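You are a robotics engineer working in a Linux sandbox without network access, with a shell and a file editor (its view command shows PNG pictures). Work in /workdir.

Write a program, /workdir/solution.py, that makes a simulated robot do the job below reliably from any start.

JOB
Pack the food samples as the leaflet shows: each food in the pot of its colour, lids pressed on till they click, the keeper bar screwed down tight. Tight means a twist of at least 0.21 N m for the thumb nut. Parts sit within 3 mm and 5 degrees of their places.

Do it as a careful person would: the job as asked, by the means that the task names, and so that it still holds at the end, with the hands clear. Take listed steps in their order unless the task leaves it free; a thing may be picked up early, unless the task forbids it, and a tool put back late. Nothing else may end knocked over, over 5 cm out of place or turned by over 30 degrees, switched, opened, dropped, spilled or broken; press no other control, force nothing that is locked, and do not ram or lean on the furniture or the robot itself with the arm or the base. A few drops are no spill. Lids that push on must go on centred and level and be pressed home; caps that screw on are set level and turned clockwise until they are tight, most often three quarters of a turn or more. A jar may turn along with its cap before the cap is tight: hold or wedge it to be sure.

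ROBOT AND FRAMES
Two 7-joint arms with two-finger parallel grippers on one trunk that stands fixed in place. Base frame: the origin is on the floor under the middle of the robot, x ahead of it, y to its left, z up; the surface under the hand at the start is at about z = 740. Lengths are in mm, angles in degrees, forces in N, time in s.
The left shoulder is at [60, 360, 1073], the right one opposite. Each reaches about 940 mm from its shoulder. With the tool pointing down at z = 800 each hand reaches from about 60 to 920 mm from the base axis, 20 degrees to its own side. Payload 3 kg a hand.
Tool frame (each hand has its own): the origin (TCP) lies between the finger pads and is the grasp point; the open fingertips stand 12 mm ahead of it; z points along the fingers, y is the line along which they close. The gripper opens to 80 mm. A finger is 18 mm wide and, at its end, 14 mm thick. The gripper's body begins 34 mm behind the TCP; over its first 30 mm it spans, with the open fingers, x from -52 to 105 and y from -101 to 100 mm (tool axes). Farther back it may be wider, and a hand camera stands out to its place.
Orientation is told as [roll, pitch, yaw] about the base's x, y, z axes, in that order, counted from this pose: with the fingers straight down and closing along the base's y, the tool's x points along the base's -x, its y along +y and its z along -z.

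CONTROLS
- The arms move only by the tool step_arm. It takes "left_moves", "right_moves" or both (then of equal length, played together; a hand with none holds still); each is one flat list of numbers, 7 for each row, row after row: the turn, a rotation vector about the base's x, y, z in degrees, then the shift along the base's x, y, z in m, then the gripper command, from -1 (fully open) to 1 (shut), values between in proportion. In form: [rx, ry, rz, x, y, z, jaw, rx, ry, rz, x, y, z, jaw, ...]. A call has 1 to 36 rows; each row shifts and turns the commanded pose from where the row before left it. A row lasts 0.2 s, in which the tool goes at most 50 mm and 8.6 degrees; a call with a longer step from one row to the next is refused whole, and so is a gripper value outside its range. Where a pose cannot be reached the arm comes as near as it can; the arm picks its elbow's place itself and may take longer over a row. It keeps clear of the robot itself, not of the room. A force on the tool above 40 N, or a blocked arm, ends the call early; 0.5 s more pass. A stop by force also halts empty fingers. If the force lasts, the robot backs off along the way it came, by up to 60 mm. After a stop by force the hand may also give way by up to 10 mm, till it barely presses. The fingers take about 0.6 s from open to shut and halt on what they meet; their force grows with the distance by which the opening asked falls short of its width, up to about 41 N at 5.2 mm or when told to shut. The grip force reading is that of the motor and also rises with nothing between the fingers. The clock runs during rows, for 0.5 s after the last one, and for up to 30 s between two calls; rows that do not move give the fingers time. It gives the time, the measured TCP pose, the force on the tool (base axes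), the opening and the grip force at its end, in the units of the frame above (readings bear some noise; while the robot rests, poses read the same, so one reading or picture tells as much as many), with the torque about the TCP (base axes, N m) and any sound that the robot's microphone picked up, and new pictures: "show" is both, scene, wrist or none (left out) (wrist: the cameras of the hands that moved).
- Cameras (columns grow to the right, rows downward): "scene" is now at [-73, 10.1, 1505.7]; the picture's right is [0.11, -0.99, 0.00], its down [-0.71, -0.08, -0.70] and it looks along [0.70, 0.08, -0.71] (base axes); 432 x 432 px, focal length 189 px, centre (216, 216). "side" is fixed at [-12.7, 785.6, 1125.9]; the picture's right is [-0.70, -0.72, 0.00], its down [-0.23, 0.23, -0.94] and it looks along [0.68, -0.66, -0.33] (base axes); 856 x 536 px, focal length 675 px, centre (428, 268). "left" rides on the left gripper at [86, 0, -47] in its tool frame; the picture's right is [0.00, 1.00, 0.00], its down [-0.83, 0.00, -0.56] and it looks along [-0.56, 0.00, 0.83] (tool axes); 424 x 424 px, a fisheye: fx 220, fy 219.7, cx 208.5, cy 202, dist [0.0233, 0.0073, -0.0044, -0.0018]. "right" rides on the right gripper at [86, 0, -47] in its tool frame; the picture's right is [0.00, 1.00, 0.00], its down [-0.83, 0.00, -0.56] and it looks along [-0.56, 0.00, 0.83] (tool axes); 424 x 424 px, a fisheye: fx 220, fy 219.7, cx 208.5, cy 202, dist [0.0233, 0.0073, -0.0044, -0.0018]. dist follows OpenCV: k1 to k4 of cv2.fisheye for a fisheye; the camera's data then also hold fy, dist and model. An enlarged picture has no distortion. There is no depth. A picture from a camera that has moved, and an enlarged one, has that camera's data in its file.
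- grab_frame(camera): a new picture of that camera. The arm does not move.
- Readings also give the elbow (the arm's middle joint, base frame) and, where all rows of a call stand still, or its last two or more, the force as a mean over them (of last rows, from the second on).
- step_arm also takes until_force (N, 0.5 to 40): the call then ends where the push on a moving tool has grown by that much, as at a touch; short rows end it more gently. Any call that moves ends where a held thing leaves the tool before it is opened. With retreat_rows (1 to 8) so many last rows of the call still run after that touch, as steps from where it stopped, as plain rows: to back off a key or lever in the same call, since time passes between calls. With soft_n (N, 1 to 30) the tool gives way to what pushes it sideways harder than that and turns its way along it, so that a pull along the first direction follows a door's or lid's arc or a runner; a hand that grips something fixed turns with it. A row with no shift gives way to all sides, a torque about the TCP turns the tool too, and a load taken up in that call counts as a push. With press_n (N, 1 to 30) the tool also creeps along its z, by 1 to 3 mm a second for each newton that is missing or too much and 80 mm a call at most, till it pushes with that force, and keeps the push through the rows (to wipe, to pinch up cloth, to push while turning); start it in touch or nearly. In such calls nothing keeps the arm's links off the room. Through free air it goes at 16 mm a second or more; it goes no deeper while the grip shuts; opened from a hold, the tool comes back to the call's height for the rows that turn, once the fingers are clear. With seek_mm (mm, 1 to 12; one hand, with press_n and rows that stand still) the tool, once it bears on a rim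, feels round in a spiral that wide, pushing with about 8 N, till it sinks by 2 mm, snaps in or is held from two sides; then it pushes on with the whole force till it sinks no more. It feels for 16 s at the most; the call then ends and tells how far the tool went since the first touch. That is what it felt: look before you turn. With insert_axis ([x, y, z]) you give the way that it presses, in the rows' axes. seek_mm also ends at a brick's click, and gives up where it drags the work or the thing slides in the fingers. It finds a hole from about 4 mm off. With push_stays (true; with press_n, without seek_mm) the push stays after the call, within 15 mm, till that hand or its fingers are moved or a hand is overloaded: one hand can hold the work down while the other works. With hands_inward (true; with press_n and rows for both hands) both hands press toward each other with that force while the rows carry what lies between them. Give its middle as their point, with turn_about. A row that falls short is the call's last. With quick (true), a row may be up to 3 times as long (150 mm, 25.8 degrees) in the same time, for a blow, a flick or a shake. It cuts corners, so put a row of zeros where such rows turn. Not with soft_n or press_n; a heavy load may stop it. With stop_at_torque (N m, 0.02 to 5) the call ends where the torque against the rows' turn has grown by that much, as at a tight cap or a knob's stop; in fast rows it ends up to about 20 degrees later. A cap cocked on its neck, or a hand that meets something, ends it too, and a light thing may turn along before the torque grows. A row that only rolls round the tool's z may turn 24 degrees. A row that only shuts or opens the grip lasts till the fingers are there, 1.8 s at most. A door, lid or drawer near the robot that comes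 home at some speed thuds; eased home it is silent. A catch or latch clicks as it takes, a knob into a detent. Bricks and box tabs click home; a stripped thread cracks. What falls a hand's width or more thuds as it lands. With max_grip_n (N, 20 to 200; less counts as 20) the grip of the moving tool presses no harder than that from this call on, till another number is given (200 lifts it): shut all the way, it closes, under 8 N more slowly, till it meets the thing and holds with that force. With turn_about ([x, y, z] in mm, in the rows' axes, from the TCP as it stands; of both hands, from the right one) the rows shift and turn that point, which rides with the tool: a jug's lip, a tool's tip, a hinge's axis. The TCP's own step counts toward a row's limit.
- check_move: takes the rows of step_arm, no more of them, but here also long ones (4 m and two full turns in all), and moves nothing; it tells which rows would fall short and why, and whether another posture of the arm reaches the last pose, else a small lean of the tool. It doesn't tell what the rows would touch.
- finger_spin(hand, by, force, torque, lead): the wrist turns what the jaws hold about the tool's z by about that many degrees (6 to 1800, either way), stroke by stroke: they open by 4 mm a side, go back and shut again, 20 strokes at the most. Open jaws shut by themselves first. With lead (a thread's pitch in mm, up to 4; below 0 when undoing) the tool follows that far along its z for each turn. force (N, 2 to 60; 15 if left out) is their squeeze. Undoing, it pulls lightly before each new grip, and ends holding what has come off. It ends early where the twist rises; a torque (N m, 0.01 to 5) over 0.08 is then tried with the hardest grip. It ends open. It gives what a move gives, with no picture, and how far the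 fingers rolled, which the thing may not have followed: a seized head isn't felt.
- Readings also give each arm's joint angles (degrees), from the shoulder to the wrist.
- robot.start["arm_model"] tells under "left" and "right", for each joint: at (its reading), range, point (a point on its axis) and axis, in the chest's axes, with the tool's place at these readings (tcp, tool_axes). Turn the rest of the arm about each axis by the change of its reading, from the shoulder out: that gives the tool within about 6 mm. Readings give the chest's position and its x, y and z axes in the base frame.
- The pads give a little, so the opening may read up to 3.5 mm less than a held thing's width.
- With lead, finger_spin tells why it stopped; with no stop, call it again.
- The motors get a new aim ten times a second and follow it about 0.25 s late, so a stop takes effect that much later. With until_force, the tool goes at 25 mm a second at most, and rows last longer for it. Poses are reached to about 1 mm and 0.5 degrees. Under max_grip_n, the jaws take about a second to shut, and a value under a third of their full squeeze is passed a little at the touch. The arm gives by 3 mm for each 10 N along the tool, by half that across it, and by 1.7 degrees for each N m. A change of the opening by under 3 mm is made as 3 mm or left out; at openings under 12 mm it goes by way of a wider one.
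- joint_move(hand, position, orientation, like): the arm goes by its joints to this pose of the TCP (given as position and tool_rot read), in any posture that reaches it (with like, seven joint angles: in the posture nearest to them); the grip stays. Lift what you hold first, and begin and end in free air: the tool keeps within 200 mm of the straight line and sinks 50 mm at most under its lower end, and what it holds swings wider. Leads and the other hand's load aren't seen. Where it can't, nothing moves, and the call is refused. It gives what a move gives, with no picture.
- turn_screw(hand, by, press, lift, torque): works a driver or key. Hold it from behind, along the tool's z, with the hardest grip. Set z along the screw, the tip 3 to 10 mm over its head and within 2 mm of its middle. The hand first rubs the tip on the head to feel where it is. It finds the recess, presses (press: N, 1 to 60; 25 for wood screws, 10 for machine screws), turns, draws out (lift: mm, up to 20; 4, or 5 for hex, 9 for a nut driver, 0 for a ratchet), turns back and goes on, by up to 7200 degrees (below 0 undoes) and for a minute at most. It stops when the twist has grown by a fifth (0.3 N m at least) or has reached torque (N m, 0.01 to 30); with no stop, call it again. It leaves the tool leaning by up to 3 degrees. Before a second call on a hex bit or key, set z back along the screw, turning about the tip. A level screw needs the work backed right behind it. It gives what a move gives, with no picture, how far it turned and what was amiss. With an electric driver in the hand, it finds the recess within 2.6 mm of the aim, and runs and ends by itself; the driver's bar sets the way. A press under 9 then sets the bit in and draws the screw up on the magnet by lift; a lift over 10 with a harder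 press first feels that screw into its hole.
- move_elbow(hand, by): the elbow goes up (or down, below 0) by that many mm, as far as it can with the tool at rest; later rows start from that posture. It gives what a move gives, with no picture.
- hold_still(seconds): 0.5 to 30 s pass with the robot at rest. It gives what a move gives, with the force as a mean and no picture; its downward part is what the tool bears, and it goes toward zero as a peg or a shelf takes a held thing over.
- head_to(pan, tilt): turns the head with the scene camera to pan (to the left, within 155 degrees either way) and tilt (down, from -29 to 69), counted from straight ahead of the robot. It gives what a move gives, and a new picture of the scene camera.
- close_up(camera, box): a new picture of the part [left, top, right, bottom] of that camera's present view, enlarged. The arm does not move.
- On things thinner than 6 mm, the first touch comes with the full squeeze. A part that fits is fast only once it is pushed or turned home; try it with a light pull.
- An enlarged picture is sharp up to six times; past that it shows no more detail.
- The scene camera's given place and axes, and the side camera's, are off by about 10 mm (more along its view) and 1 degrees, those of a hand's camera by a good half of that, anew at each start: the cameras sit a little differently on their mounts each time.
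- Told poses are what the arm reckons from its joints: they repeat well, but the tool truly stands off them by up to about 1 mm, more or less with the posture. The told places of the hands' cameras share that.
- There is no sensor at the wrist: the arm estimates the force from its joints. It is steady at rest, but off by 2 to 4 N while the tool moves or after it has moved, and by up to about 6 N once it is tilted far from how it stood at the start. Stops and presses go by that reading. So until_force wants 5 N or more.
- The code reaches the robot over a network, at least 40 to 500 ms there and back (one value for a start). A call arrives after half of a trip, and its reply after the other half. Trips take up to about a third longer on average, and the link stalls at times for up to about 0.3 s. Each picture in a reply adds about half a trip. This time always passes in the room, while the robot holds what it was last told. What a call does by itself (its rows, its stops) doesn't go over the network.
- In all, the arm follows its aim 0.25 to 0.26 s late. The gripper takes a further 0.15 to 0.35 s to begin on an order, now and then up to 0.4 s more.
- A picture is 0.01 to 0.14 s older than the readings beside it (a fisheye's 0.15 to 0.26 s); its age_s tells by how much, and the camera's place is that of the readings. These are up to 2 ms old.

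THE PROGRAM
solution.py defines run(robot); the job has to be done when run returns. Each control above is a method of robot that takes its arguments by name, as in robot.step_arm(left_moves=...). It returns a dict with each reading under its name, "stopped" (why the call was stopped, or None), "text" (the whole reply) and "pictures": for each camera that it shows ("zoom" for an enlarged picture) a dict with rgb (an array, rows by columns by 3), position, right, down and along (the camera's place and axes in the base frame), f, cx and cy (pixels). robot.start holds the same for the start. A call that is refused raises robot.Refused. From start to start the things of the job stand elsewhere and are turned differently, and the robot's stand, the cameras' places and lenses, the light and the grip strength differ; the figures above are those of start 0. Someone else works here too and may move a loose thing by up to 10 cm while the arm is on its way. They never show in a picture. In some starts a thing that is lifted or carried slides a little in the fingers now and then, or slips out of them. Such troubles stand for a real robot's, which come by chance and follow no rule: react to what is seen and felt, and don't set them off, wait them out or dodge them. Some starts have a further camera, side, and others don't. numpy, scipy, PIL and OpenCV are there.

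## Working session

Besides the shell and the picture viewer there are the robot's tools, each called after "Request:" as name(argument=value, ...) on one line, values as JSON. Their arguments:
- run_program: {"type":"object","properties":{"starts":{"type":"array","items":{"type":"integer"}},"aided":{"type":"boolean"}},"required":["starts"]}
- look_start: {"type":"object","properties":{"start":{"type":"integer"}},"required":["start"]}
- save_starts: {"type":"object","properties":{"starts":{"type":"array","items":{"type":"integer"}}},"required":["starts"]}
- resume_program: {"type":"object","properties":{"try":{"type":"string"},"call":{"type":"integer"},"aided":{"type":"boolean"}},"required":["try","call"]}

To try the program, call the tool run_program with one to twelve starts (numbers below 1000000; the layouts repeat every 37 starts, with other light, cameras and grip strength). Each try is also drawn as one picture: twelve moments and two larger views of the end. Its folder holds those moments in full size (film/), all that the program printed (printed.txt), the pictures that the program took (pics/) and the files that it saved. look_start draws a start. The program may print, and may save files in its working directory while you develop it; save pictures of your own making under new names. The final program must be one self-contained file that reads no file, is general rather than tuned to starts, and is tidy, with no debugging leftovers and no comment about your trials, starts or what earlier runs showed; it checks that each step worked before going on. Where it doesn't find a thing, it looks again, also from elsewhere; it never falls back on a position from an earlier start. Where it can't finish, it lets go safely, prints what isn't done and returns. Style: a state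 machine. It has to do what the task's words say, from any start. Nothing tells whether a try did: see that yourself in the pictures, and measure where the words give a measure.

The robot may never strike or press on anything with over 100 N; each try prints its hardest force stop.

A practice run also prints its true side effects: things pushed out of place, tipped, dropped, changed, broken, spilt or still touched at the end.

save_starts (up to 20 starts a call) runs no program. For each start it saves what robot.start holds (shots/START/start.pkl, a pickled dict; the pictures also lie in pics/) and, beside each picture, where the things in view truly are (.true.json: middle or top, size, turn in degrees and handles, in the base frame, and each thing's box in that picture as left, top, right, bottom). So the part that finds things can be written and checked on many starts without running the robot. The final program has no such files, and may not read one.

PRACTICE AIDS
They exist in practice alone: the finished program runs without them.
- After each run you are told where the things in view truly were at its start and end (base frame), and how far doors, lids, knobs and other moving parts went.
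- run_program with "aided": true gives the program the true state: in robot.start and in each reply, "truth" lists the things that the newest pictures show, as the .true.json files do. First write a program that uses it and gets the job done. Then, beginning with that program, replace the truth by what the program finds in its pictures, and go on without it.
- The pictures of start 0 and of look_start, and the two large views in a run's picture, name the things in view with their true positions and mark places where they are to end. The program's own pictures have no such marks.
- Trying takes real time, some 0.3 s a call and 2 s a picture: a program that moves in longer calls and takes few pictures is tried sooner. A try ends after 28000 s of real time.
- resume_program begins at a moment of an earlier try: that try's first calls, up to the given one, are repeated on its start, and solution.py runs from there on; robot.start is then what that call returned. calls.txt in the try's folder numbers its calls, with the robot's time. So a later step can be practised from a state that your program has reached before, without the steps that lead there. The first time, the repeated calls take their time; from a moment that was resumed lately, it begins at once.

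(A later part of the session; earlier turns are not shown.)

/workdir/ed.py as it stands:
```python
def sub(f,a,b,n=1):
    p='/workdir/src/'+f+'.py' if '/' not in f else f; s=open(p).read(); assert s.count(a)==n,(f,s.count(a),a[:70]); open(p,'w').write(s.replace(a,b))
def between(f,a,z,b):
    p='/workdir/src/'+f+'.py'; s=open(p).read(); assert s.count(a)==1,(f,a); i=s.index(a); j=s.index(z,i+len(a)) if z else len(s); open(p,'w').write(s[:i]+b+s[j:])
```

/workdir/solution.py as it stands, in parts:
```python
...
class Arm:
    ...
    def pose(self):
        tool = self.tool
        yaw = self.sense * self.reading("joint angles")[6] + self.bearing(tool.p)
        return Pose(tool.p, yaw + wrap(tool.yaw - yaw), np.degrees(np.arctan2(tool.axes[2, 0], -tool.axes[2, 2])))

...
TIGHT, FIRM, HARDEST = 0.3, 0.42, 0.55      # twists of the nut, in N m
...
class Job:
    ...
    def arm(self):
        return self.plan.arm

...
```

```bash
cd /workdir && sed -n 1,310p src/g_job.py
```

```text
# ---------------------------------------------------------------- the job

class State(Enum):
    SURVEY = auto()
    CALIBRATE = auto()
    CHOOSE = auto()
    SEARCH = auto()
    APPROACH = auto()
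    GRASP = auto()
    CARRY = auto()
    SET_DOWN = auto()
    SEAT = auto()
    PRESS = auto()
    CHECK = auto()
    PRESS_AGAIN = auto()
    SPIN = auto()
    TIGHTEN = auto()
    INSPECT = auto()
    RECOVER = auto()
    GIVE_UP = auto()
    DONE = auto()


Step = namedtuple("Step", "kind colour")
STEPS = ([Step(kind, colour) for kind in ("pot", "food", "lid") for colour in WELLS]
         + [Step("bar", None), Step("nut", None)])
SURVEY_SPOTS = {"right": ((690, -200), (430, -250)), "left": ((430, 130), (690, 130), (690, 470), (430, 470))}
CALIBRATION_VIEWS = ((0, 0), (60, -10), (-60, -10), (0, -25), (0, 20))      # swing, lean
SEATS = {"pot": WELL_FLOOR, "food": POT_RIM - 7.5, "lid": LID_SEAT, "bar": BAR_SEAT, "nut": BAR_SEAT + 10}
NEAR = 28.0             # the last look is taken from this far behind a grasp
SHIFTS = [(0.0, 0.0, 0.0)] + [(x, y, 0.0) for x, y, _ in np.vstack([ring(1.2, 0, 6), ring(2.4, 0, 12)])]
TWISTS = [(0.0, 0.0, angle) for angle in (0, 1.2, -1.2, 2.4, -2.4, 3.6, -3.6)]
RIMS = {"pot": [(CARRIER_TOP, SHIFTS)], "lid": [(POT_RIM, SHIFTS)], "nut": [(STUD_TOP, SHIFTS)],
        "bar": [(STUD_TOP, SHIFTS), (PIN_TOP, TWISTS)]}
THREAD_LEAD = 1.25
TIGHT, FIRM, HARDEST = 0.3, 0.42, 0.55      # twists of the nut, in N m
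MOST_SETBACKS = 8       # in one step


class Job:
    """The state machine: each state is the method of its name, and returns the next state."""

    def __init__(self, robot):
        self.robot = robot
        self.arms = [Arm(robot, side) for side in ("right", "left")]
        self.bench = Bench()
        self.planner = Planner(self.bench, self.arms)
        self.todo = list(STEPS)
        self.views = []
        self.part = self.plan = self.last_place = None
        self.held = None        # the part's frame in the tool's, while it is in the jaws
        self.first_fit = None   # how it showed there before it was lifted
        self.grip_gap = 0.0
        self.loose_lids = []    # seated lids that have not been heard to click
        self.failed_state = None
        self.setbacks = self.attempts = 0

    def run(self, state=State.SURVEY):
        while state is not State.DONE:
            try:
                state = self.enter(state)
            except (Trouble, self.robot.Refused) as trouble:
                print(f"{state.name.lower()}: {trouble}")
                self.setbacks, self.failed_state = self.setbacks + 1, state
                state = State.RECOVER if self.setbacks <= MOST_SETBACKS else State.GIVE_UP

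    def enter(self, state):
        return getattr(self, state.name.lower())()

    # ------------------------------------------------------------ helpers

    @property
    def arm(self):
        return self.plan.arm

    @property
    def seat_frame(self):
        kind, colour = self.todo[0]
        return self.bench.carrier @ Frame.at(*WELLS.get(colour, (0, 0)), SEATS[kind])

    @property
    def beneath(self):
        """The parts that the present one is put on."""
        bench, (kind, colour) = self.bench, self.todo[0]
        return {"pot": [], "bar": bench.lids, "nut": [bench.bar]}.get(kind, [bench.pots.get(colour)])

    @property
    def foot(self):
        """Height of the held part's foot above the table."""
        return self.arm.tool.out(self.held.p)[2] - TABLE

    @property
    def holding(self):
        return self.held is not None and abs(self.arm.gap - self.grip_gap) < 5 and self.arm.squeeze > 0.9

    def load(self, arm):
        return (self.part, self.held) if self.held and arm is self.arm else None

    def move(self, arm, goal):
        arm.untwist()
        ways = self.planner.route(arm, goal, self.load(arm))
        if ways is None:
            raise Trouble(f"the {arm.side} arm finds no free way")
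        arm.go(*ways)

    def park(self, arms):
        for arm in arms:
            if np.linalg.norm(arm.pose.p - arm.rest.p) > 10:
                self.move(arm, arm.rest)

    def travel(self, arm, goal):
        """Send this arm to the goal, once the other one is out of the way."""
        self.park(other for other in self.arms if other is not arm)
        self.move(arm, goal)

    def look(self, arm):
        """A picture in which what the hand carries is masked."""
        view = arm.look()
        if self.load(arm):
            view.hide((view.tool @ self.held).out(self.part.shape.hull))
        return view

    def views_of(self, point):
        """Pictures of this place, one after the other, from all sides that an arm can reach."""
        arms = [self.arm] if self.held else sorted(self.arms, key=lambda arm: apart(arm.pose.p, point))
        past_bar = 150.0 * (self.held is not None and self.part.kind == "bar")
        for swing, side in ((0, 1), (50, -1), (-50, 1)):
            for arm in arms:
                target = np.array([*point[:2], TABLE]) + side * past_bar * turn(arm.bearing(point) + swing)[:, 1]
                pose = self.planner.vantage(arm, target, 210, swing, -10)
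                if pose and apart(pose.p, target) < 120 and self.planner.route(arm, pose, self.load(arm)):
                    self.travel(arm, pose)
                    yield self.look(arm)
                    break

    def find_carrier_again(self):
        if not any(self.bench.locate_carrier(view) for view in self.views_of(self.bench.carrier.p)):
            raise Trouble("the carrier is not in sight")

    def sighted(self, view, frame, sure):
        """Take up a new measure of the part.  False if the planned grasp no longer suits it."""
        part = self.part
        note("sight", part.name, frame.p, frame.p - part.frame.p, frame.yaw, sure)
        if not sure:
            self.lose_sight(part.frame.p)
            self.bench.update([view])
            raise Trouble(f"the {part.name} is not where it was")
        part.frame, part.seen_from = frame, np.linalg.norm(frame.p - view.eye.p)
        plan = self.planner.follow(self.plan, part)
        self.plan = plan or self.plan
        return plan is not None

    def lose_sight(self, place):
        self.last_place, self.held, self.part.frame, self.part.pitch = place, None, None, 0

    def follow_slide(self, view):
        """Take up how the part has moved in the jaws since it was gripped."""
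        first = self.first_fit
        fit = self.part.track_in_hand(view, first.frame, 0.8 * first.support)
        slide = fit.frame @ first.frame.inverse()
        shift = np.linalg.norm(slide.out(self.held.p) - self.held.p)
        swing = np.degrees(Rotation.from_matrix(slide.axes).magnitude())
        note("in hand", slide.out(self.held.p) - self.held.p, swing, first.support, fit.support, fit.count, self.arm.gap)
        if fit.support > 0.7 * first.support and (shift > 1.5 or swing > 2.5):
            self.held, self.first_fit = slide @ self.held, first._replace(frame=fit.frame)

    def holding_pose(self, place, height, hop=(0.0, 0.0, 0.0)):
        """The pose in which the held part stands level over the place, its foot at this height."""
        point = np.array([place.p[0] + hop[0], place.p[1] + hop[1], TABLE + height])
        return level_pose(self.held, point, self.plan.place.yaw + hop[2])

    def aim(self, place):
        """Suit the planned placing to how the part really lies in the jaws."""
        yaw = self.planner.delivery(self.plan, self.part, self.held, place, [] if self.plan.stop else self.beneath)
        if yaw is None:
            raise Trouble(f"held like this, the {self.part.name} cannot be put in its place")
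        self.plan = self.plan._replace(place=replace(self.plan.place, yaw=yaw))

    def find_way_in(self, place, rim, hops, offset):
        """Lower the part past a rim, trying small hops till it sinks.  Returns the offset that worked."""
        arm = self.arm
        for hop in hops:
            goal = self.holding_pose(place, rim + 2.5, offset + hop)
            if self.foot > rim + 12 and arm.feel(goal.raised(5)) or arm.settle(goal):
                raise Trouble(f"something is in the way of the {self.part.name}")
            arm.sink(7, 1.5, until_force=6)
            note("hop", np.array(hop), self.foot - rim, (arm.tool.p - goal.p)[:2], np.array(arm.reading("wrist_force")))
            if self.foot < rim - 2.5:
                return offset + hop
            arm.sink(-4, 4)
        raise Trouble(f"the {self.part.name} does not find its way in")

    def let_go(self, spare=RELEASE_SPARE + 1):
        arm = self.arm
        push = arm.reading("wrist_force")[2]
        if push > 6:
            arm.sink(-0.3 * (push - 2), 3.0)
        self.part.frame, self.part.seen_from = arm.tool @ self.held, np.inf
        self.last_place, self.held = self.part.frame.p, None
        arm.jaws(arm.gap + spare)
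        note("released", np.array(arm.reading("wrist_force")), arm.gap, arm.sounds)
        self.withdraw()

    def withdraw(self):
        self.arm.go(self.arm.pose.backed(12), stride=6)
        self.arm.go(self.arm.pose.backed(HOVER - 12), stride=30)

    def in_place(self, view):
        """Whether this view shows the present part where it belongs."""
        bench, part = self.bench, self.part
        bench.locate_carrier(view)
        if part.kind == "food":
            return bench.filled(view, self.beneath[0])
        frame, score = bench.measure(view, part, self.seat_frame, 5)
        note("check", part.name, frame.p - self.seat_frame.p, score)
        return score > (0.3 if part.kind == "pot" else 0.5) and apart(frame.p, self.seat_frame.p) < 4

    def next_step(self):
        self.todo.pop(0)
        self.planner.failed, self.last_place = [], None
        self.setbacks = self.attempts = 0
        return State.CHOOSE

    def stroke(self, yaw):
        """Turn the nut a little, with a light push that keeps the carrier still.

        Returns the highest twist felt on the way and the twist that it held at the end.
        """
        arm = self.arm
        arm.settle(Pose(np.array([*self.bench.carrier.p[:2], arm.pose.p[2]]), yaw))
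        slack, peak = arm.twist, 0.0
        arm.jaws(0, max_grip_n=200)
        if abs(arm.gap - self.grip_gap) > 4:
            raise Trouble("the jaws do not hold the thumb nut")
        height = arm.pose.p[2]
        arm.sink(3, 3)
        out = []
        for _ in range(8):
            arm.send([np.array([0, 0, -2.5, 0, 0, 0])])
            peak = max(peak, arm.twist - slack); out.append(arm.twist - slack)
            if peak > HARDEST:
                break
        wound, push = arm.twist, arm.reading("wrist_force")[2]
        arm.jaws(44)
        held = wound - arm.twist
        arm.sink(arm.pose.p[2] - height, 4)
        note("stroke", yaw, arm.pose.yaw, np.array(out), held, push, arm.pose.p, arm.sounds.count("pop"), arm.sounds.count("snap"))
        return peak, held

    # ------------------------------------------------------------ states

    def survey(self):
        """Look over the table with both hands, balance their colours and find the carrier."""
        for arm in self.arms:
            arm.go(arm.pose.at_height(SURVEY_HEIGHT))
        self.views = []
        for arm in self.arms:
            views = []
            for x, y in SURVEY_SPOTS[arm.side]:
                arm.go(Pose(np.array([x, y, SURVEY_HEIGHT]), 12.0 * self.setbacks * (-1) ** self.setbacks))
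                views.append(arm.look())
            arm.go(arm.rest)
            if arm.lens.gain is None:
                arm.lens.gain = TABLE_COLOUR / table_colour(views)
            self.views += views
        for view in self.views:
            view.refresh()
        self.bench.carrier = find_carrier(self.views)
        if self.bench.carrier is None:
            raise Trouble("the carrier is not in sight")
        self.bench.find_furniture(self.views)
        return State.CALIBRATE

    def calibrate(self):
        """Learn how each camera sits on its hand from views of the carrier, then find the parts."""
        bench = self.bench
        for arm in self.arms:
            views, frames = [], []
            for swing, lean in CALIBRATION_VIEWS:
                pose = self.planner.vantage(arm, bench.carrier.out([0, 0, CARRIER_TOP]), 165, swing, lean)
                if pose:
                    self.travel(arm, pose)
                    view = arm.look()
                    fit = fit_empty_carrier(view, bench.carrier, 32)
                    note("calib view", swing, lean, fit.support, fit.count)
                    if fit.support > 0.5:
                        views.append(view)
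                        frames.append(fit.frame)
            carrier, miss = calibrate(arm.lens, views, frames) if len(views) > 2 else (None, np.inf)
            note("calib", arm.side, miss, arm.lens.error, carrier and carrier.p, carrier and carrier.yaw)
            if miss > 0.5:
                arm.lens.error = np.zeros(7)
                raise Trouble(f"the {arm.side} camera does not agree with itself")
            bench.carrier = carrier
        for view in self.views:
            view.refresh()
        bench.find_furniture(self.views)
        bench.update(self.views)
        bench.stood = [part.frame.p for part in bench.parts if part.frame] + [bench.carrier.p]
        self.views, self.setbacks = [], 0
        return State.CHOOSE

    def choose(self):
        """Take up the leaflet's next step."""
        if self.loose_lids:
            return State.PRESS_AGAIN
        if not self.todo:
            return State.INSPECT
```

```bash
cd /workdir && sed -n 310,620p src/g_job.py; cat dev_wrap.py build.py
```

```text
            return State.INSPECT
        bench, (kind, colour) = self.bench, self.todo[0]
        if kind == "lid":
            self.part = min((lid for lid in bench.lids if not lid.seated),
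                            key=lambda lid: apart(lid.frame.p, bench.carrier.p) if lid.frame else np.inf)
        else:
            self.part = {"pot": bench.pots.get(colour), "food": bench.foods.get(colour),
                         "bar": bench.bar, "nut": bench.nut}[kind]
        if self.part.seated:            # the nut is on its thread
            return State.TIGHTEN
        return State.APPROACH if self.part.frame else State.SEARCH

    def search(self):
        """Look for the part: first round the place where it was, then all over the table."""
        bench, part = self.bench, self.part
        spots = list(lattice([520, 780], [-300, -50, 200, 450], [TABLE]))
        if self.last_place is not None:
            spots = [self.last_place] + sorted(spots, key=lambda spot: apart(spot, self.last_place))
        for arm in self.arms:
            arm.opening = 80.0
        for spot in spots:
            views = list(self.views_of(spot))
            if views and part.kind == "food":
                bench.find_tray(views)
            bench.update(views, part)
            if part.frame and part.pitch and apart(part.frame.p, spot) > 30:
                self.lose_sight(part.frame.p)       # which way it lies shows better from close by
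                bench.update(views + list(self.views_of(self.last_place)), part)
            if part.frame:
                return State.APPROACH
        print(f"the {part.name} is nowhere to be seen")
        return State.GIVE_UP

    def approach(self):
        """Plan the move of the part and look at it from above the grasp."""
        bench, part = self.bench, self.part
        self.attempts += 1
        plan = self.planner.plan(part, self.seat_frame, self.beneath)
        if plan is None or self.attempts > 2 * MOST_SETBACKS:
            self.lose_sight(part.frame.p)
            raise Trouble(f"no arm can bring the {part.name} to its place")
        self.plan = plan
        note("plan", part.name, part.pitch, plan.arm.side, plan.cost, plan.pick, plan.place, plan.stop and plan.stop.p)
        self.arm.opening = min(grip_width(part, part.frame, plan.pick.yaw) + GRIPS[part.kind].spare, 80.0)
        self.travel(self.arm, plan.pick.backed(HOVER))
        view = self.arm.look()
        bench.update([view])
        frame, score = bench.measure(view, part, part.frame, 8)
        note("score", score)
        return State.GRASP if self.sighted(view, frame, score > (0.3 if part.pitch else 0.4)) else State.APPROACH

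    def grasp(self):
        """Go down round the part, look once more, take it and lift it."""
        arm, part = self.arm, self.part
        if arm.feel(self.plan.pick.backed(NEAR)):
            raise Trouble(f"something is in the way to the {part.name}")
        view = arm.look()
        fit = part.track(view, part.frame, 4)
        note("support", fit.support, fit.count)
        if not self.sighted(view, fit.frame, fit.support > 0.45):
            arm.go(arm.pose.backed(HOVER - NEAR))
            return State.APPROACH
        pick = self.plan.pick
        if arm.feel(pick.backed(NEAR - 5)) or arm.feel(pick):
            raise Trouble(f"something is in the way to the {part.name}")
        width = grip_width(part, part.frame, pick.yaw)
        if part.kind == "food":
            arm.pinch(width)
        else:
            arm.jaws(0, max_grip_n=GRIPS[part.kind].force)
        note("gripped", arm.gap, width, arm.squeeze, arm.tool.p - pick.p)
        if arm.squeeze < GENTLE or not min(width, 2 * part.radius) - 6 < arm.gap < width + 4:
            raise Trouble(f"the jaws do not hold the {part.name}")
        view = arm.look()
        yaw = part.frame.yaw if part.shape.period else pick.yaw
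        skew = wrap(pick.yaw - yaw, 90)     # the closing jaws may have turned it by as much
        fit = part.track(view, Frame.at(*part.frame.p, yaw), 3, np.linspace(0, skew, 1 + int(abs(skew) / 2)))
        self.held, self.grip_gap = view.tool.inverse() @ fit.frame, arm.gap
        self.first_fit = None if part.kind == "food" or part.pitch else part.track_in_hand(view, self.held, 0.0)
        note("held", self.held.p, fit.frame.p - part.frame.p, fit.frame.yaw - yaw, fit.support, fit.count)
        arm.go(pick.raised(12), stride=6)
        arm.go(pick.raised(CARRY_FOOT - part.frame.p[2]), stride=30)
        return State.CARRY

    def carry(self):
        """Bring the part over its place and see how it lies in the jaws and where the place now is."""
        arm, part, place = self.arm, self.part, self.plan.stop or self.seat_frame
        if part.kind == "pot" and part.pitch:
            part.pitch, self.held = turned_over(part, self.held, self.plan.place.lean)
        self.aim(place)
        self.travel(arm, self.holding_pose(place, CARRY_FOOT - TABLE))
        view = arm.look()
        if not self.holding:
            raise Trouble(f"the {part.name} has slipped out")
        if self.first_fit:
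            self.follow_slide(view)
        if self.plan.stop:
            return State.SET_DOWN
        view.hide((view.tool @ self.held).out(part.shape.hull))
        if not self.bench.locate_carrier(view):
            self.find_carrier_again()
            self.aim(self.seat_frame)
            self.travel(arm, self.holding_pose(self.seat_frame, CARRY_FOOT - TABLE))
        elif apart(place.p, self.seat_frame.p) > 6:
            raise Trouble("the carrier has been moved")
        self.aim(self.seat_frame)
        return State.SEAT

    def set_down(self):
        """Put the part on the spot from which it is taken up anew; a tipped pot comes to rest by itself."""
        arm, part, stop = self.arm, self.part, self.plan.stop
        if arm.feel(self.holding_pose(stop, stop.p[2] - TABLE + 9)):
            raise Trouble(f"something is in the way of the {part.name}")
        arm.sink(9.5, 1.5, until_force=6)
        note("set down", self.foot, np.array(arm.reading("wrist_force")))
        self.let_go(2 * RELEASE_SPARE)
        part.frame = Frame.at(*part.frame.p[:2], stop.p[2], part.frame.yaw)
        part.pitch = 90 * round(part.pitch / 90)
        return State.APPROACH

    def seat(self):
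        """Lower the part into its place, past each rim that it has to find."""
        arm, part, place = self.arm, self.part, self.seat_frame
        arm.sounds = ""
        if part.kind == "food":
            if arm.settle(self.holding_pose(place, SEATS["food"])):
                raise Trouble(f"the {part.name} does not go into its pot")
        else:
            offset = np.zeros(3)
            for rim, hops in RIMS[part.kind]:
                offset = self.find_way_in(place, rim, hops, offset)
            rest = SEATS[part.kind] + {"nut": 7, "lid": 1}.get(part.kind, 0)
            arm.sink(self.foot - rest - 3, 4, until_force=TOUCH + 4) or arm.sink(6, 1.5, until_force=TOUCH)
            note("down", self.foot - rest, np.array(arm.reading("wrist_force")))
            if not -2.2 < self.foot - rest < 3:
                raise Trouble(f"the {part.name} does not come to rest in its place")
        if not self.holding:
            raise Trouble(f"the {part.name} has slipped out")
        if part.kind == "lid":
            return State.PRESS
        if part.kind == "nut":
            return State.SPIN
        self.let_go()
        return State.CHECK

    def press(self):
        """Push the lid home till it clicks."""
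        arm = self.arm
        for _ in range(14):
            if "snap" in arm.sounds:
                self.let_go()
                return State.CHECK
            if arm.reading("wrist_force")[2] > 33 or self.foot < LID_SEAT - 6:
                break
            arm.sink(1.5, 1.0)
            note("press", self.foot - LID_SEAT, np.array(arm.reading("wrist_force")), arm.sounds)
        raise Trouble("the lid does not click")

    def check(self):
        """See that the part sits where it belongs, from elsewhere too if there is doubt."""
        part = self.part
        if not (self.in_place(self.arm.look()) or any(map(self.in_place, self.views_of(self.seat_frame.p)))):
            self.lose_sight(self.seat_frame.p)
            raise Trouble(f"the {part.name} is not in its place")
        part.frame, part.seated = self.seat_frame, True
        if part.kind == "food":
            part.frame = part.frame.moved((POT_FLOOR - SEATS["food"]) * UP)
        if part.kind == "lid" and "snap" not in self.arm.sounds:
            self.loose_lids.append(part)
        return self.next_step()

    def press_again(self):
        """Press on a lid that may not be home, with the shut fingertips."""
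        arm, top = self.arm, self.loose_lids[0].frame.out([0, 0, LID.size[2] + FINGERTIP + 1])
        cloud = self.bench.obstacles(*self.bench.lids, *self.bench.pots.values())
        rated = [(self.planner.rate(arm, Pose(top, yaw), 0, cloud, 0), yaw) for yaw in arm.yaws(top, 0, 15)]
        _, yaw = min((entry for entry in rated if entry[0] is not None), default=(None, None))
        if yaw is None:
            raise Trouble("a lid cannot be reached")
        arm.opening = 0.0
        self.travel(arm, Pose(top + 50 * UP, yaw))
        if arm.feel(Pose(top + 8 * UP, yaw)) or not arm.sink(22, 1.0, until_force=26):
            raise Trouble("a lid is not on its pot")
        note("pressed again", arm.tool.p - top, np.array(arm.reading("wrist_force")), arm.sounds[-40:])
        self.withdraw()
        self.loose_lids.pop(0)
        return State.CHOOSE

    def spin(self):
        """Run the nut down its thread till it meets the bar."""
        arm, self.held = self.arm, None
        self.part.frame, self.part.seated = self.seat_frame, True
        for _ in range(5):
            reply = arm.call("finger_spin", hand=arm.side, by=720, force=20, torque=0.08, lead=THREAD_LEAD)
            arm.opening = arm.gap
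            note("spin", reply["fingers rolled"], reply["strokes"], arm.tool.p, arm.gap)
            if reply["stopped"]:
                return State.TIGHTEN
        raise Trouble("the nut does not come down on the bar")

    def tighten(self):
        """Turn the nut in short strokes: it rubs on the bar for a while before it comes to its stop."""
        arm, bench = self.arm, self.bench
        above = grasp_pose(bench.nut, self.seat_frame, 0, 0)
        first, last = arm.bearing(above.p) + arm.roll_range[::-1] + [-15, 30]
        arm.opening, arm.sounds = 44.0, ""
        if apart(arm.pose.p, above.p) > 5 or arm.pose.p[2] > above.p[2] + 15:
            self.travel(arm, Pose(above.p + 60 * UP, first))
        arm.go(Pose(np.array([*above.p[:2], arm.pose.p[2]]), first))
        if arm.feel(Pose(above.p, first - 6)):
            raise Trouble("something is in the way to the thumb nut")
        firm, tightest = 0, 0.0
        while firm < 3 and arm.pose.yaw > last:
            before = bench.carrier
            peak, held = self.stroke(arm.pose.yaw)
            view = arm.look()
            view.hide(self.seat_frame.out(NUT.hull))
            if bench.locate_carrier(view) and wrap(before.yaw - bench.carrier.yaw) > 5:
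                break                       # the carrier has begun to turn along
            firm, tightest = (firm + 1 if peak > FIRM else 0), max(tightest, held)
        arm.call("hold_still", seconds=2.0)
        if arm.sounds.count("pop") > arm.sounds.count("snap"):
            self.loose_lids = list(bench.lids)
        self.withdraw()
        if tightest < TIGHT:
            raise Trouble("the nut is not tight yet")
        return self.next_step()

    def inspect(self):
        """A last look at the packed carrier, and the hands away from it."""
        bench, unseen = self.bench, [*self.bench.lids, self.bench.bar, self.bench.nut]
        for view in self.views_of(bench.carrier.p):
            if bench.locate_carrier(view):
                fits = {part: part.track(view, part.frame, 3) for part in unseen}
                note("inspect", *[f"{p.kind} {f.support:.2f} {apart(f.frame.p, p.frame.p):.1f}" for p, f in fits.items()])
                unseen = [part for part, fit in fits.items()
                          if fit.support < 0.4 or apart(fit.frame.p, part.frame.p) > 3]
            if not unseen:
                break
        for part in unseen:
            print(f"not seen in its place: {part.name}")
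        self.park(self.arms)
        return State.DONE

    def recover(self):
        """Get clear of what went wrong and decide how to go on."""
        if not self.bench.stood:
            return State.SURVEY
        if self.plan is None:
            return State.CHOOSE
        arm, part = self.arm, self.part
        if self.held:
            arm.call("hold_still", seconds=1.0)
        if self.holding:
            if self.foot < CARRY_FOOT - TABLE - 2:
                arm.go(arm.pose.raised(CARRY_FOOT - TABLE - self.foot), stride=8)
            if self.setbacks % 2 == 0 or self.plan.stop:
                self.planner.failed.append((arm, self.plan.place))
                self.plan = self.planner.lay_by(self.plan, part, self.held) or self.plan
            return State.CARRY
        lost_at_seat = self.held and self.failed_state in (State.SEAT, State.PRESS)
        if self.held:
            self.lose_sight(arm.tool.p)
        elif part.frame and self.failed_state in (State.APPROACH, State.GRASP):
            self.planner.failed.append((arm, self.plan.pick))
        if arm.tool.p[2] < CARRY_FOOT + 30:
            if self.failed_state is not State.PRESS_AGAIN:
                arm.jaws(max(arm.opening, arm.gap + RELEASE_SPARE))
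            self.withdraw()
        return State.CHECK if lost_at_seat and part.kind != "nut" else State.CHOOSE

    def give_up(self):
        """Put down what is held, take the hands away and tell what is left."""
        left = [" ".join(filter(None, reversed(step))) for step in self.todo] + ["lid pressed home"] * len(self.loose_lids)
        print("not done:", ", ".join(left) or "the last look")
        for stage in (self.recover, self.unload, lambda: self.park(self.arms)):
            with suppress(Trouble, self.robot.Refused):
                stage()
        return State.DONE

    def unload(self):
        """Lay the held part on a free spot, or else on whatever is beneath the hand."""
        plan = self.holding and self.planner.lay_by(self.plan, self.part, self.held)
        if plan:
            self.plan = plan
            with suppress(Trouble):
                self.carry()
                self.set_down()
        if self.holding:
            self.arm.sink(self.foot, 4, until_force=6)
            self.let_go()


def run(robot):
    Job(robot).run()


# ======== development wrapper
import pickle, io, base64, time, traceback
np.set_printoptions(suppress=True, linewidth=220, precision=2)
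_LOG, _SNAP, _CALLS = [], [], []
_SHAPES = {"POT": POT, "LID": LID, "NUT": NUT, "BAR": BAR, **{k: v[1] for k, v in FOODS.items()}}
def _fmt(v):
    if isinstance(v, Pose): return f"<{v.p.round(0)} y{v.yaw:.0f} l{v.lean:.0f}>"
    if isinstance(v, (float, np.floating)): return f"{v:.2f}"
    return str(v)
def note(*a): _LOG.append(f"   [{len(_CALLS)+_BASE[0]}] " + " ".join(map(_fmt, a)))
_BASE = [0]
_print = print
def print(*a):
    _print(*a); note("!!", *a)
class _Proxy:
    def __init__(s, r): s.r, s.start, s.Refused = r, r.start, r.Refused
    def __getattr__(s, n):
        def f(**k):
            rep = getattr(s.r, n)(**k)
            _CALLS.append((n, k, {a: ({c: {x: y for x, y in p.items() if x != "rgb"} for c, p in b.items()} if a == "pictures" else b) for a, b in rep.items()}))
            extra = [l for l in rep["text"].splitlines() if "heard" in l or "reach" in l]
            if rep["stopped"] or extra: note("<<", n, rep["stopped"], *extra)
            return rep
        return f
class _P(pickle.Pickler):
    def persistent_id(s, o):
        if isinstance(o, _Proxy): return "robot"
        if isinstance(o, Shape): return next(k for k, v in _SHAPES.items() if v is o)  # forms only
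        if isinstance(o, View): return "view"
        if isinstance(o, dict) and "text" in o and "stopped" in o or isinstance(o, dict) and "arm_model" in o: return "reply"
        if isinstance(o, type) and o.__name__ in ("Job","Arm","Bench","Planner","Part","Frame","Pose","Lens","Plan","Step","State","Fit") : return "cls " + o.__name__
def restore(blob, robot):
    class U(pickle.Unpickler):
        def persistent_load(s, k):
            if k.startswith("cls "): return globals()[k[4:]]
            return {"robot": robot, "view": None, "reply": robot.start, **_SHAPES}[k]
    job = U(io.BytesIO(blob)).load()
    for p in job.bench.parts:
        if "shape" in vars(p): p.form = vars(p).pop("shape"); p.colour = vars(p).pop("tint").replace("inside ", ""); p.pitch = 0
    if "stand" not in vars(job.bench): job.bench.stand = None; job.planner.failed = []
    class R: start = {**_MODEL, **(robot.start or {})}; Refused = robot.Refused
    if robot.start:
        R.start["arm_model"] = _MODEL["arm_model"]
        fresh = Job(R)
        for new, old in [(fresh, job), (fresh.bench, job.bench), (fresh.planner, job.planner), *zip(fresh.arms, job.arms)]:
            for k, v in vars(new).items():
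                if k not in vars(old) or k == "roll_range": setattr(old, k, v)
    return job
_enter = Job.enter
def _traced(self, state):
    b = io.BytesIO(); _P(b).dump(self); _SNAP.append((len(_CALLS) + _BASE[0], state.name, b.getvalue()))
    _LOG.append(f"[{len(_CALLS)+_BASE[0]}] {state.name} {tuple(self.todo[0]) if self.todo and state.name in ('CHOOSE',) else ''} t={_CALLS[-1][2]['time'] if _CALLS else 0:.0f}")
    return _enter(self, state)
Job.enter = _traced
RESUME = None
_MODEL = {'arm_model': {'left': {'at': [11.53, 13.68, 4.18, 106.82, -1.13, 59.46, 16.17], 'range': [[-164.0, 164.0], [-99.0, 99.0], [-164.0, 164.0], [6.0, 174.0], [-164.0, 164.0], [-33.0, 179.0], [-209.0, 119.0]], 'point': [[60.0, 360.0, 0.0], [60.0, 360.0, 0.0], [133.2, 345.1, 307.0], [210.3, 323.2, 287.6], [568.9, 220.9, 164.0], [568.9, 220.9, 164.0], [653.5, 196.3, 57.2]], 'axis': [[0.0, 0.0, -1.0], [0.1999, 0.9798, 0.0], [-0.2317, 0.0473, -0.9716], [0.2688, 0.963, -0.0173], [-0.8279, 0.2402, 0.5069], [0.2784, 0.9605, -0.0003], [-0.0012, 0.0006, 1.0]], 'slides': [False, False, False, False, False, False, False], 'tcp': [653.6, 196.3, -42.8], 'tool_axes': [[-1.0, 0.0, -0.0012], [0.0, 1.0, -0.0006], [0.0012, -0.0006, -1.0]]}, 'right': {'at': [-1.08, -8.04, 0.59, 129.79, 0.08, 58.26, -0.53], 'range': [[-164.0, 164.0], [-99.0, 99.0], [-164.0, 164.0], [6.0, 174.0], [-164.0, 164.0], [-33.0, 179.0], [-209.0, 119.0]], 'point': [[60.0, -360.0, 0.0], [60.0, -360.0, 0.0], [15.8, -359.2, 312.9], [97.5, -359.9, 324.4], [467.4, -363.3, 192.5], [467.4, -363.3, 192.5], [555.4, -364.2, 85.5]], 'axis': [[0.0, 0.0, 1.0], [0.0189, 0.9998, 0.0], [-0.1399, 0.0026, 0.9902], [0.0088, 1.0, -0.0014], [0.8503, -0.0082, -0.5262], [0.0095, 1.0, -0.0002], [-0.0001, -0.0002, -1.0]], 'slides': [False, False, False, False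, False, False, False], 'tcp': [555.4, -364.2, -14.5], 'tool_axes': [[-1.0, 0.0003, 0.0001], [0.0003, 1.0, -0.0002], [-0.0001, -0.0002, -1.0]]}}}
def run(robot):
    robot = _Proxy(robot)
    try:
        if RESUME:
            _BASE[0] = RESUME[0]; job = restore(base64.b64decode(RESUME[2]), robot)
            globals().get("experiment", lambda j, s: j.run(s))(job, State[RESUME[1]])
        else: Job(robot).run()
    except Exception:
        _print(traceback.format_exc()[-700:]); _LOG.append(traceback.format_exc())
    finally:
        open("log.txt", "w").write("\n".join(_LOG) + "\n")
        pickle.dump((_CALLS, _SNAP, _BASE[0]), open("trace.pkl", "wb"))
"""build.py [run call [state] [experiment.py]]"""
import sys,glob,pickle,base64
src=''.join(open(f).read() for f in sorted(glob.glob('/workdir/src/*.py')))+open('/workdir/dev_wrap.py').read()
a=sys.argv[1:]
if a:
    run=sorted(glob.glob(f'/workdir/runs/{a[0]}*'),key=len)[0]
    calls,snaps,base=pickle.load(open(run+'/trace.pkl','rb'))
    c=[s for s in snaps if s[0]==int(a[1]) and (len(a)<3 or a[2]=='-' or s[1]==a[2])][0]
    src+=f'\nRESUME=({c[0]},{c[1]!r},{base64.b64encode(c[2])!r})\n'
    if len(a)>3: src+=open(a[3]).read()
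    print(run,c[:2])
open('/workdir/solution.py','w').write(src)
compile(src,'s','exec')
```

```bash
cd /workdir && cp -r src src_v3 && python3 - <<'E'
from ed import *
sub('g_job',"while firm < 3 and arm.pose.yaw > last:","while firm < 3 and tightest < 2 * TIGHT and arm.pose.yaw > last:")
E
python3 build.py && tail -c 300 solution.py; cat t21.py
```

```text
, State[RESUME[1]])
        else: Job(robot).run()
    except Exception:
        _print(traceback.format_exc()[-700:]); _LOG.append(traceback.format_exc())
    finally:
        open("log.txt", "w").write("\n".join(_LOG) + "\n")
        pickle.dump((_CALLS, _SNAP, _BASE[0]), open("trace.pkl", "wb"))
import glob,re,collections,numpy as np
G=collections.defaultdict(list); C=collections.defaultdict(list)
for f in sorted(glob.glob('runs/025*/log.txt')):
    name=None;g=None
    for l in open(f):
        m=re.search(r'\] plan (.*?) (left|right) ',l)
        if m: name=m.group(1); name='pot' if 'pot' in name else name
        m=re.search(r'gripped (\S+) (\S+) (\S+)',l)
        if m: g=list(map(float,m.groups()))
        if 'in hand' in l and g: G[name].append(g+[float(l.split()[-1])]); g=None
        m=re.search(r'check (.*?) \[(.*?)\] (\S+) (\S+)',l)
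        if m: C['check '+name].append([np.hypot(*map(float,m.group(2).split()[:2])),float(m.group(3)),float(m.group(4))])
        m=re.search(r'filled (\S+) pot (\S+) (\S+)',l)
        if m: C['filled '+m.group(1)].append([float(m.group(2)),float(m.group(3))])
        m=re.search(r'pot beneath \[(.*?)\] (\S+) (\S+)',l)
        if m: C['beneath'].append([np.hypot(*map(float,m.group(1).split()[:2])),float(m.group(2)),float(m.group(3))])
        m=re.search(r'\] down (\S+)',l)
        if m: C['down '+name].append([float(m.group(1))])
np.set_printoptions(precision=2,suppress=True,linewidth=200)
for k,v in G.items():
    v=np.array(v); print(k,len(v),'gap',np.percentile(v[:,0],[0,50,100]),'width',np.percentile(v[:,1],[0,50,100]),'F',np.percentile(v[:,2],[0,50,100]),'creep',np.percentile(v[:,3]-v[:,0],[0,50,100]))
for k,v in C.items():
    v=np.array(v); print(k,len(v),*[np.percentile(c,[0,5,50,95,100]) for c in v.T])
```

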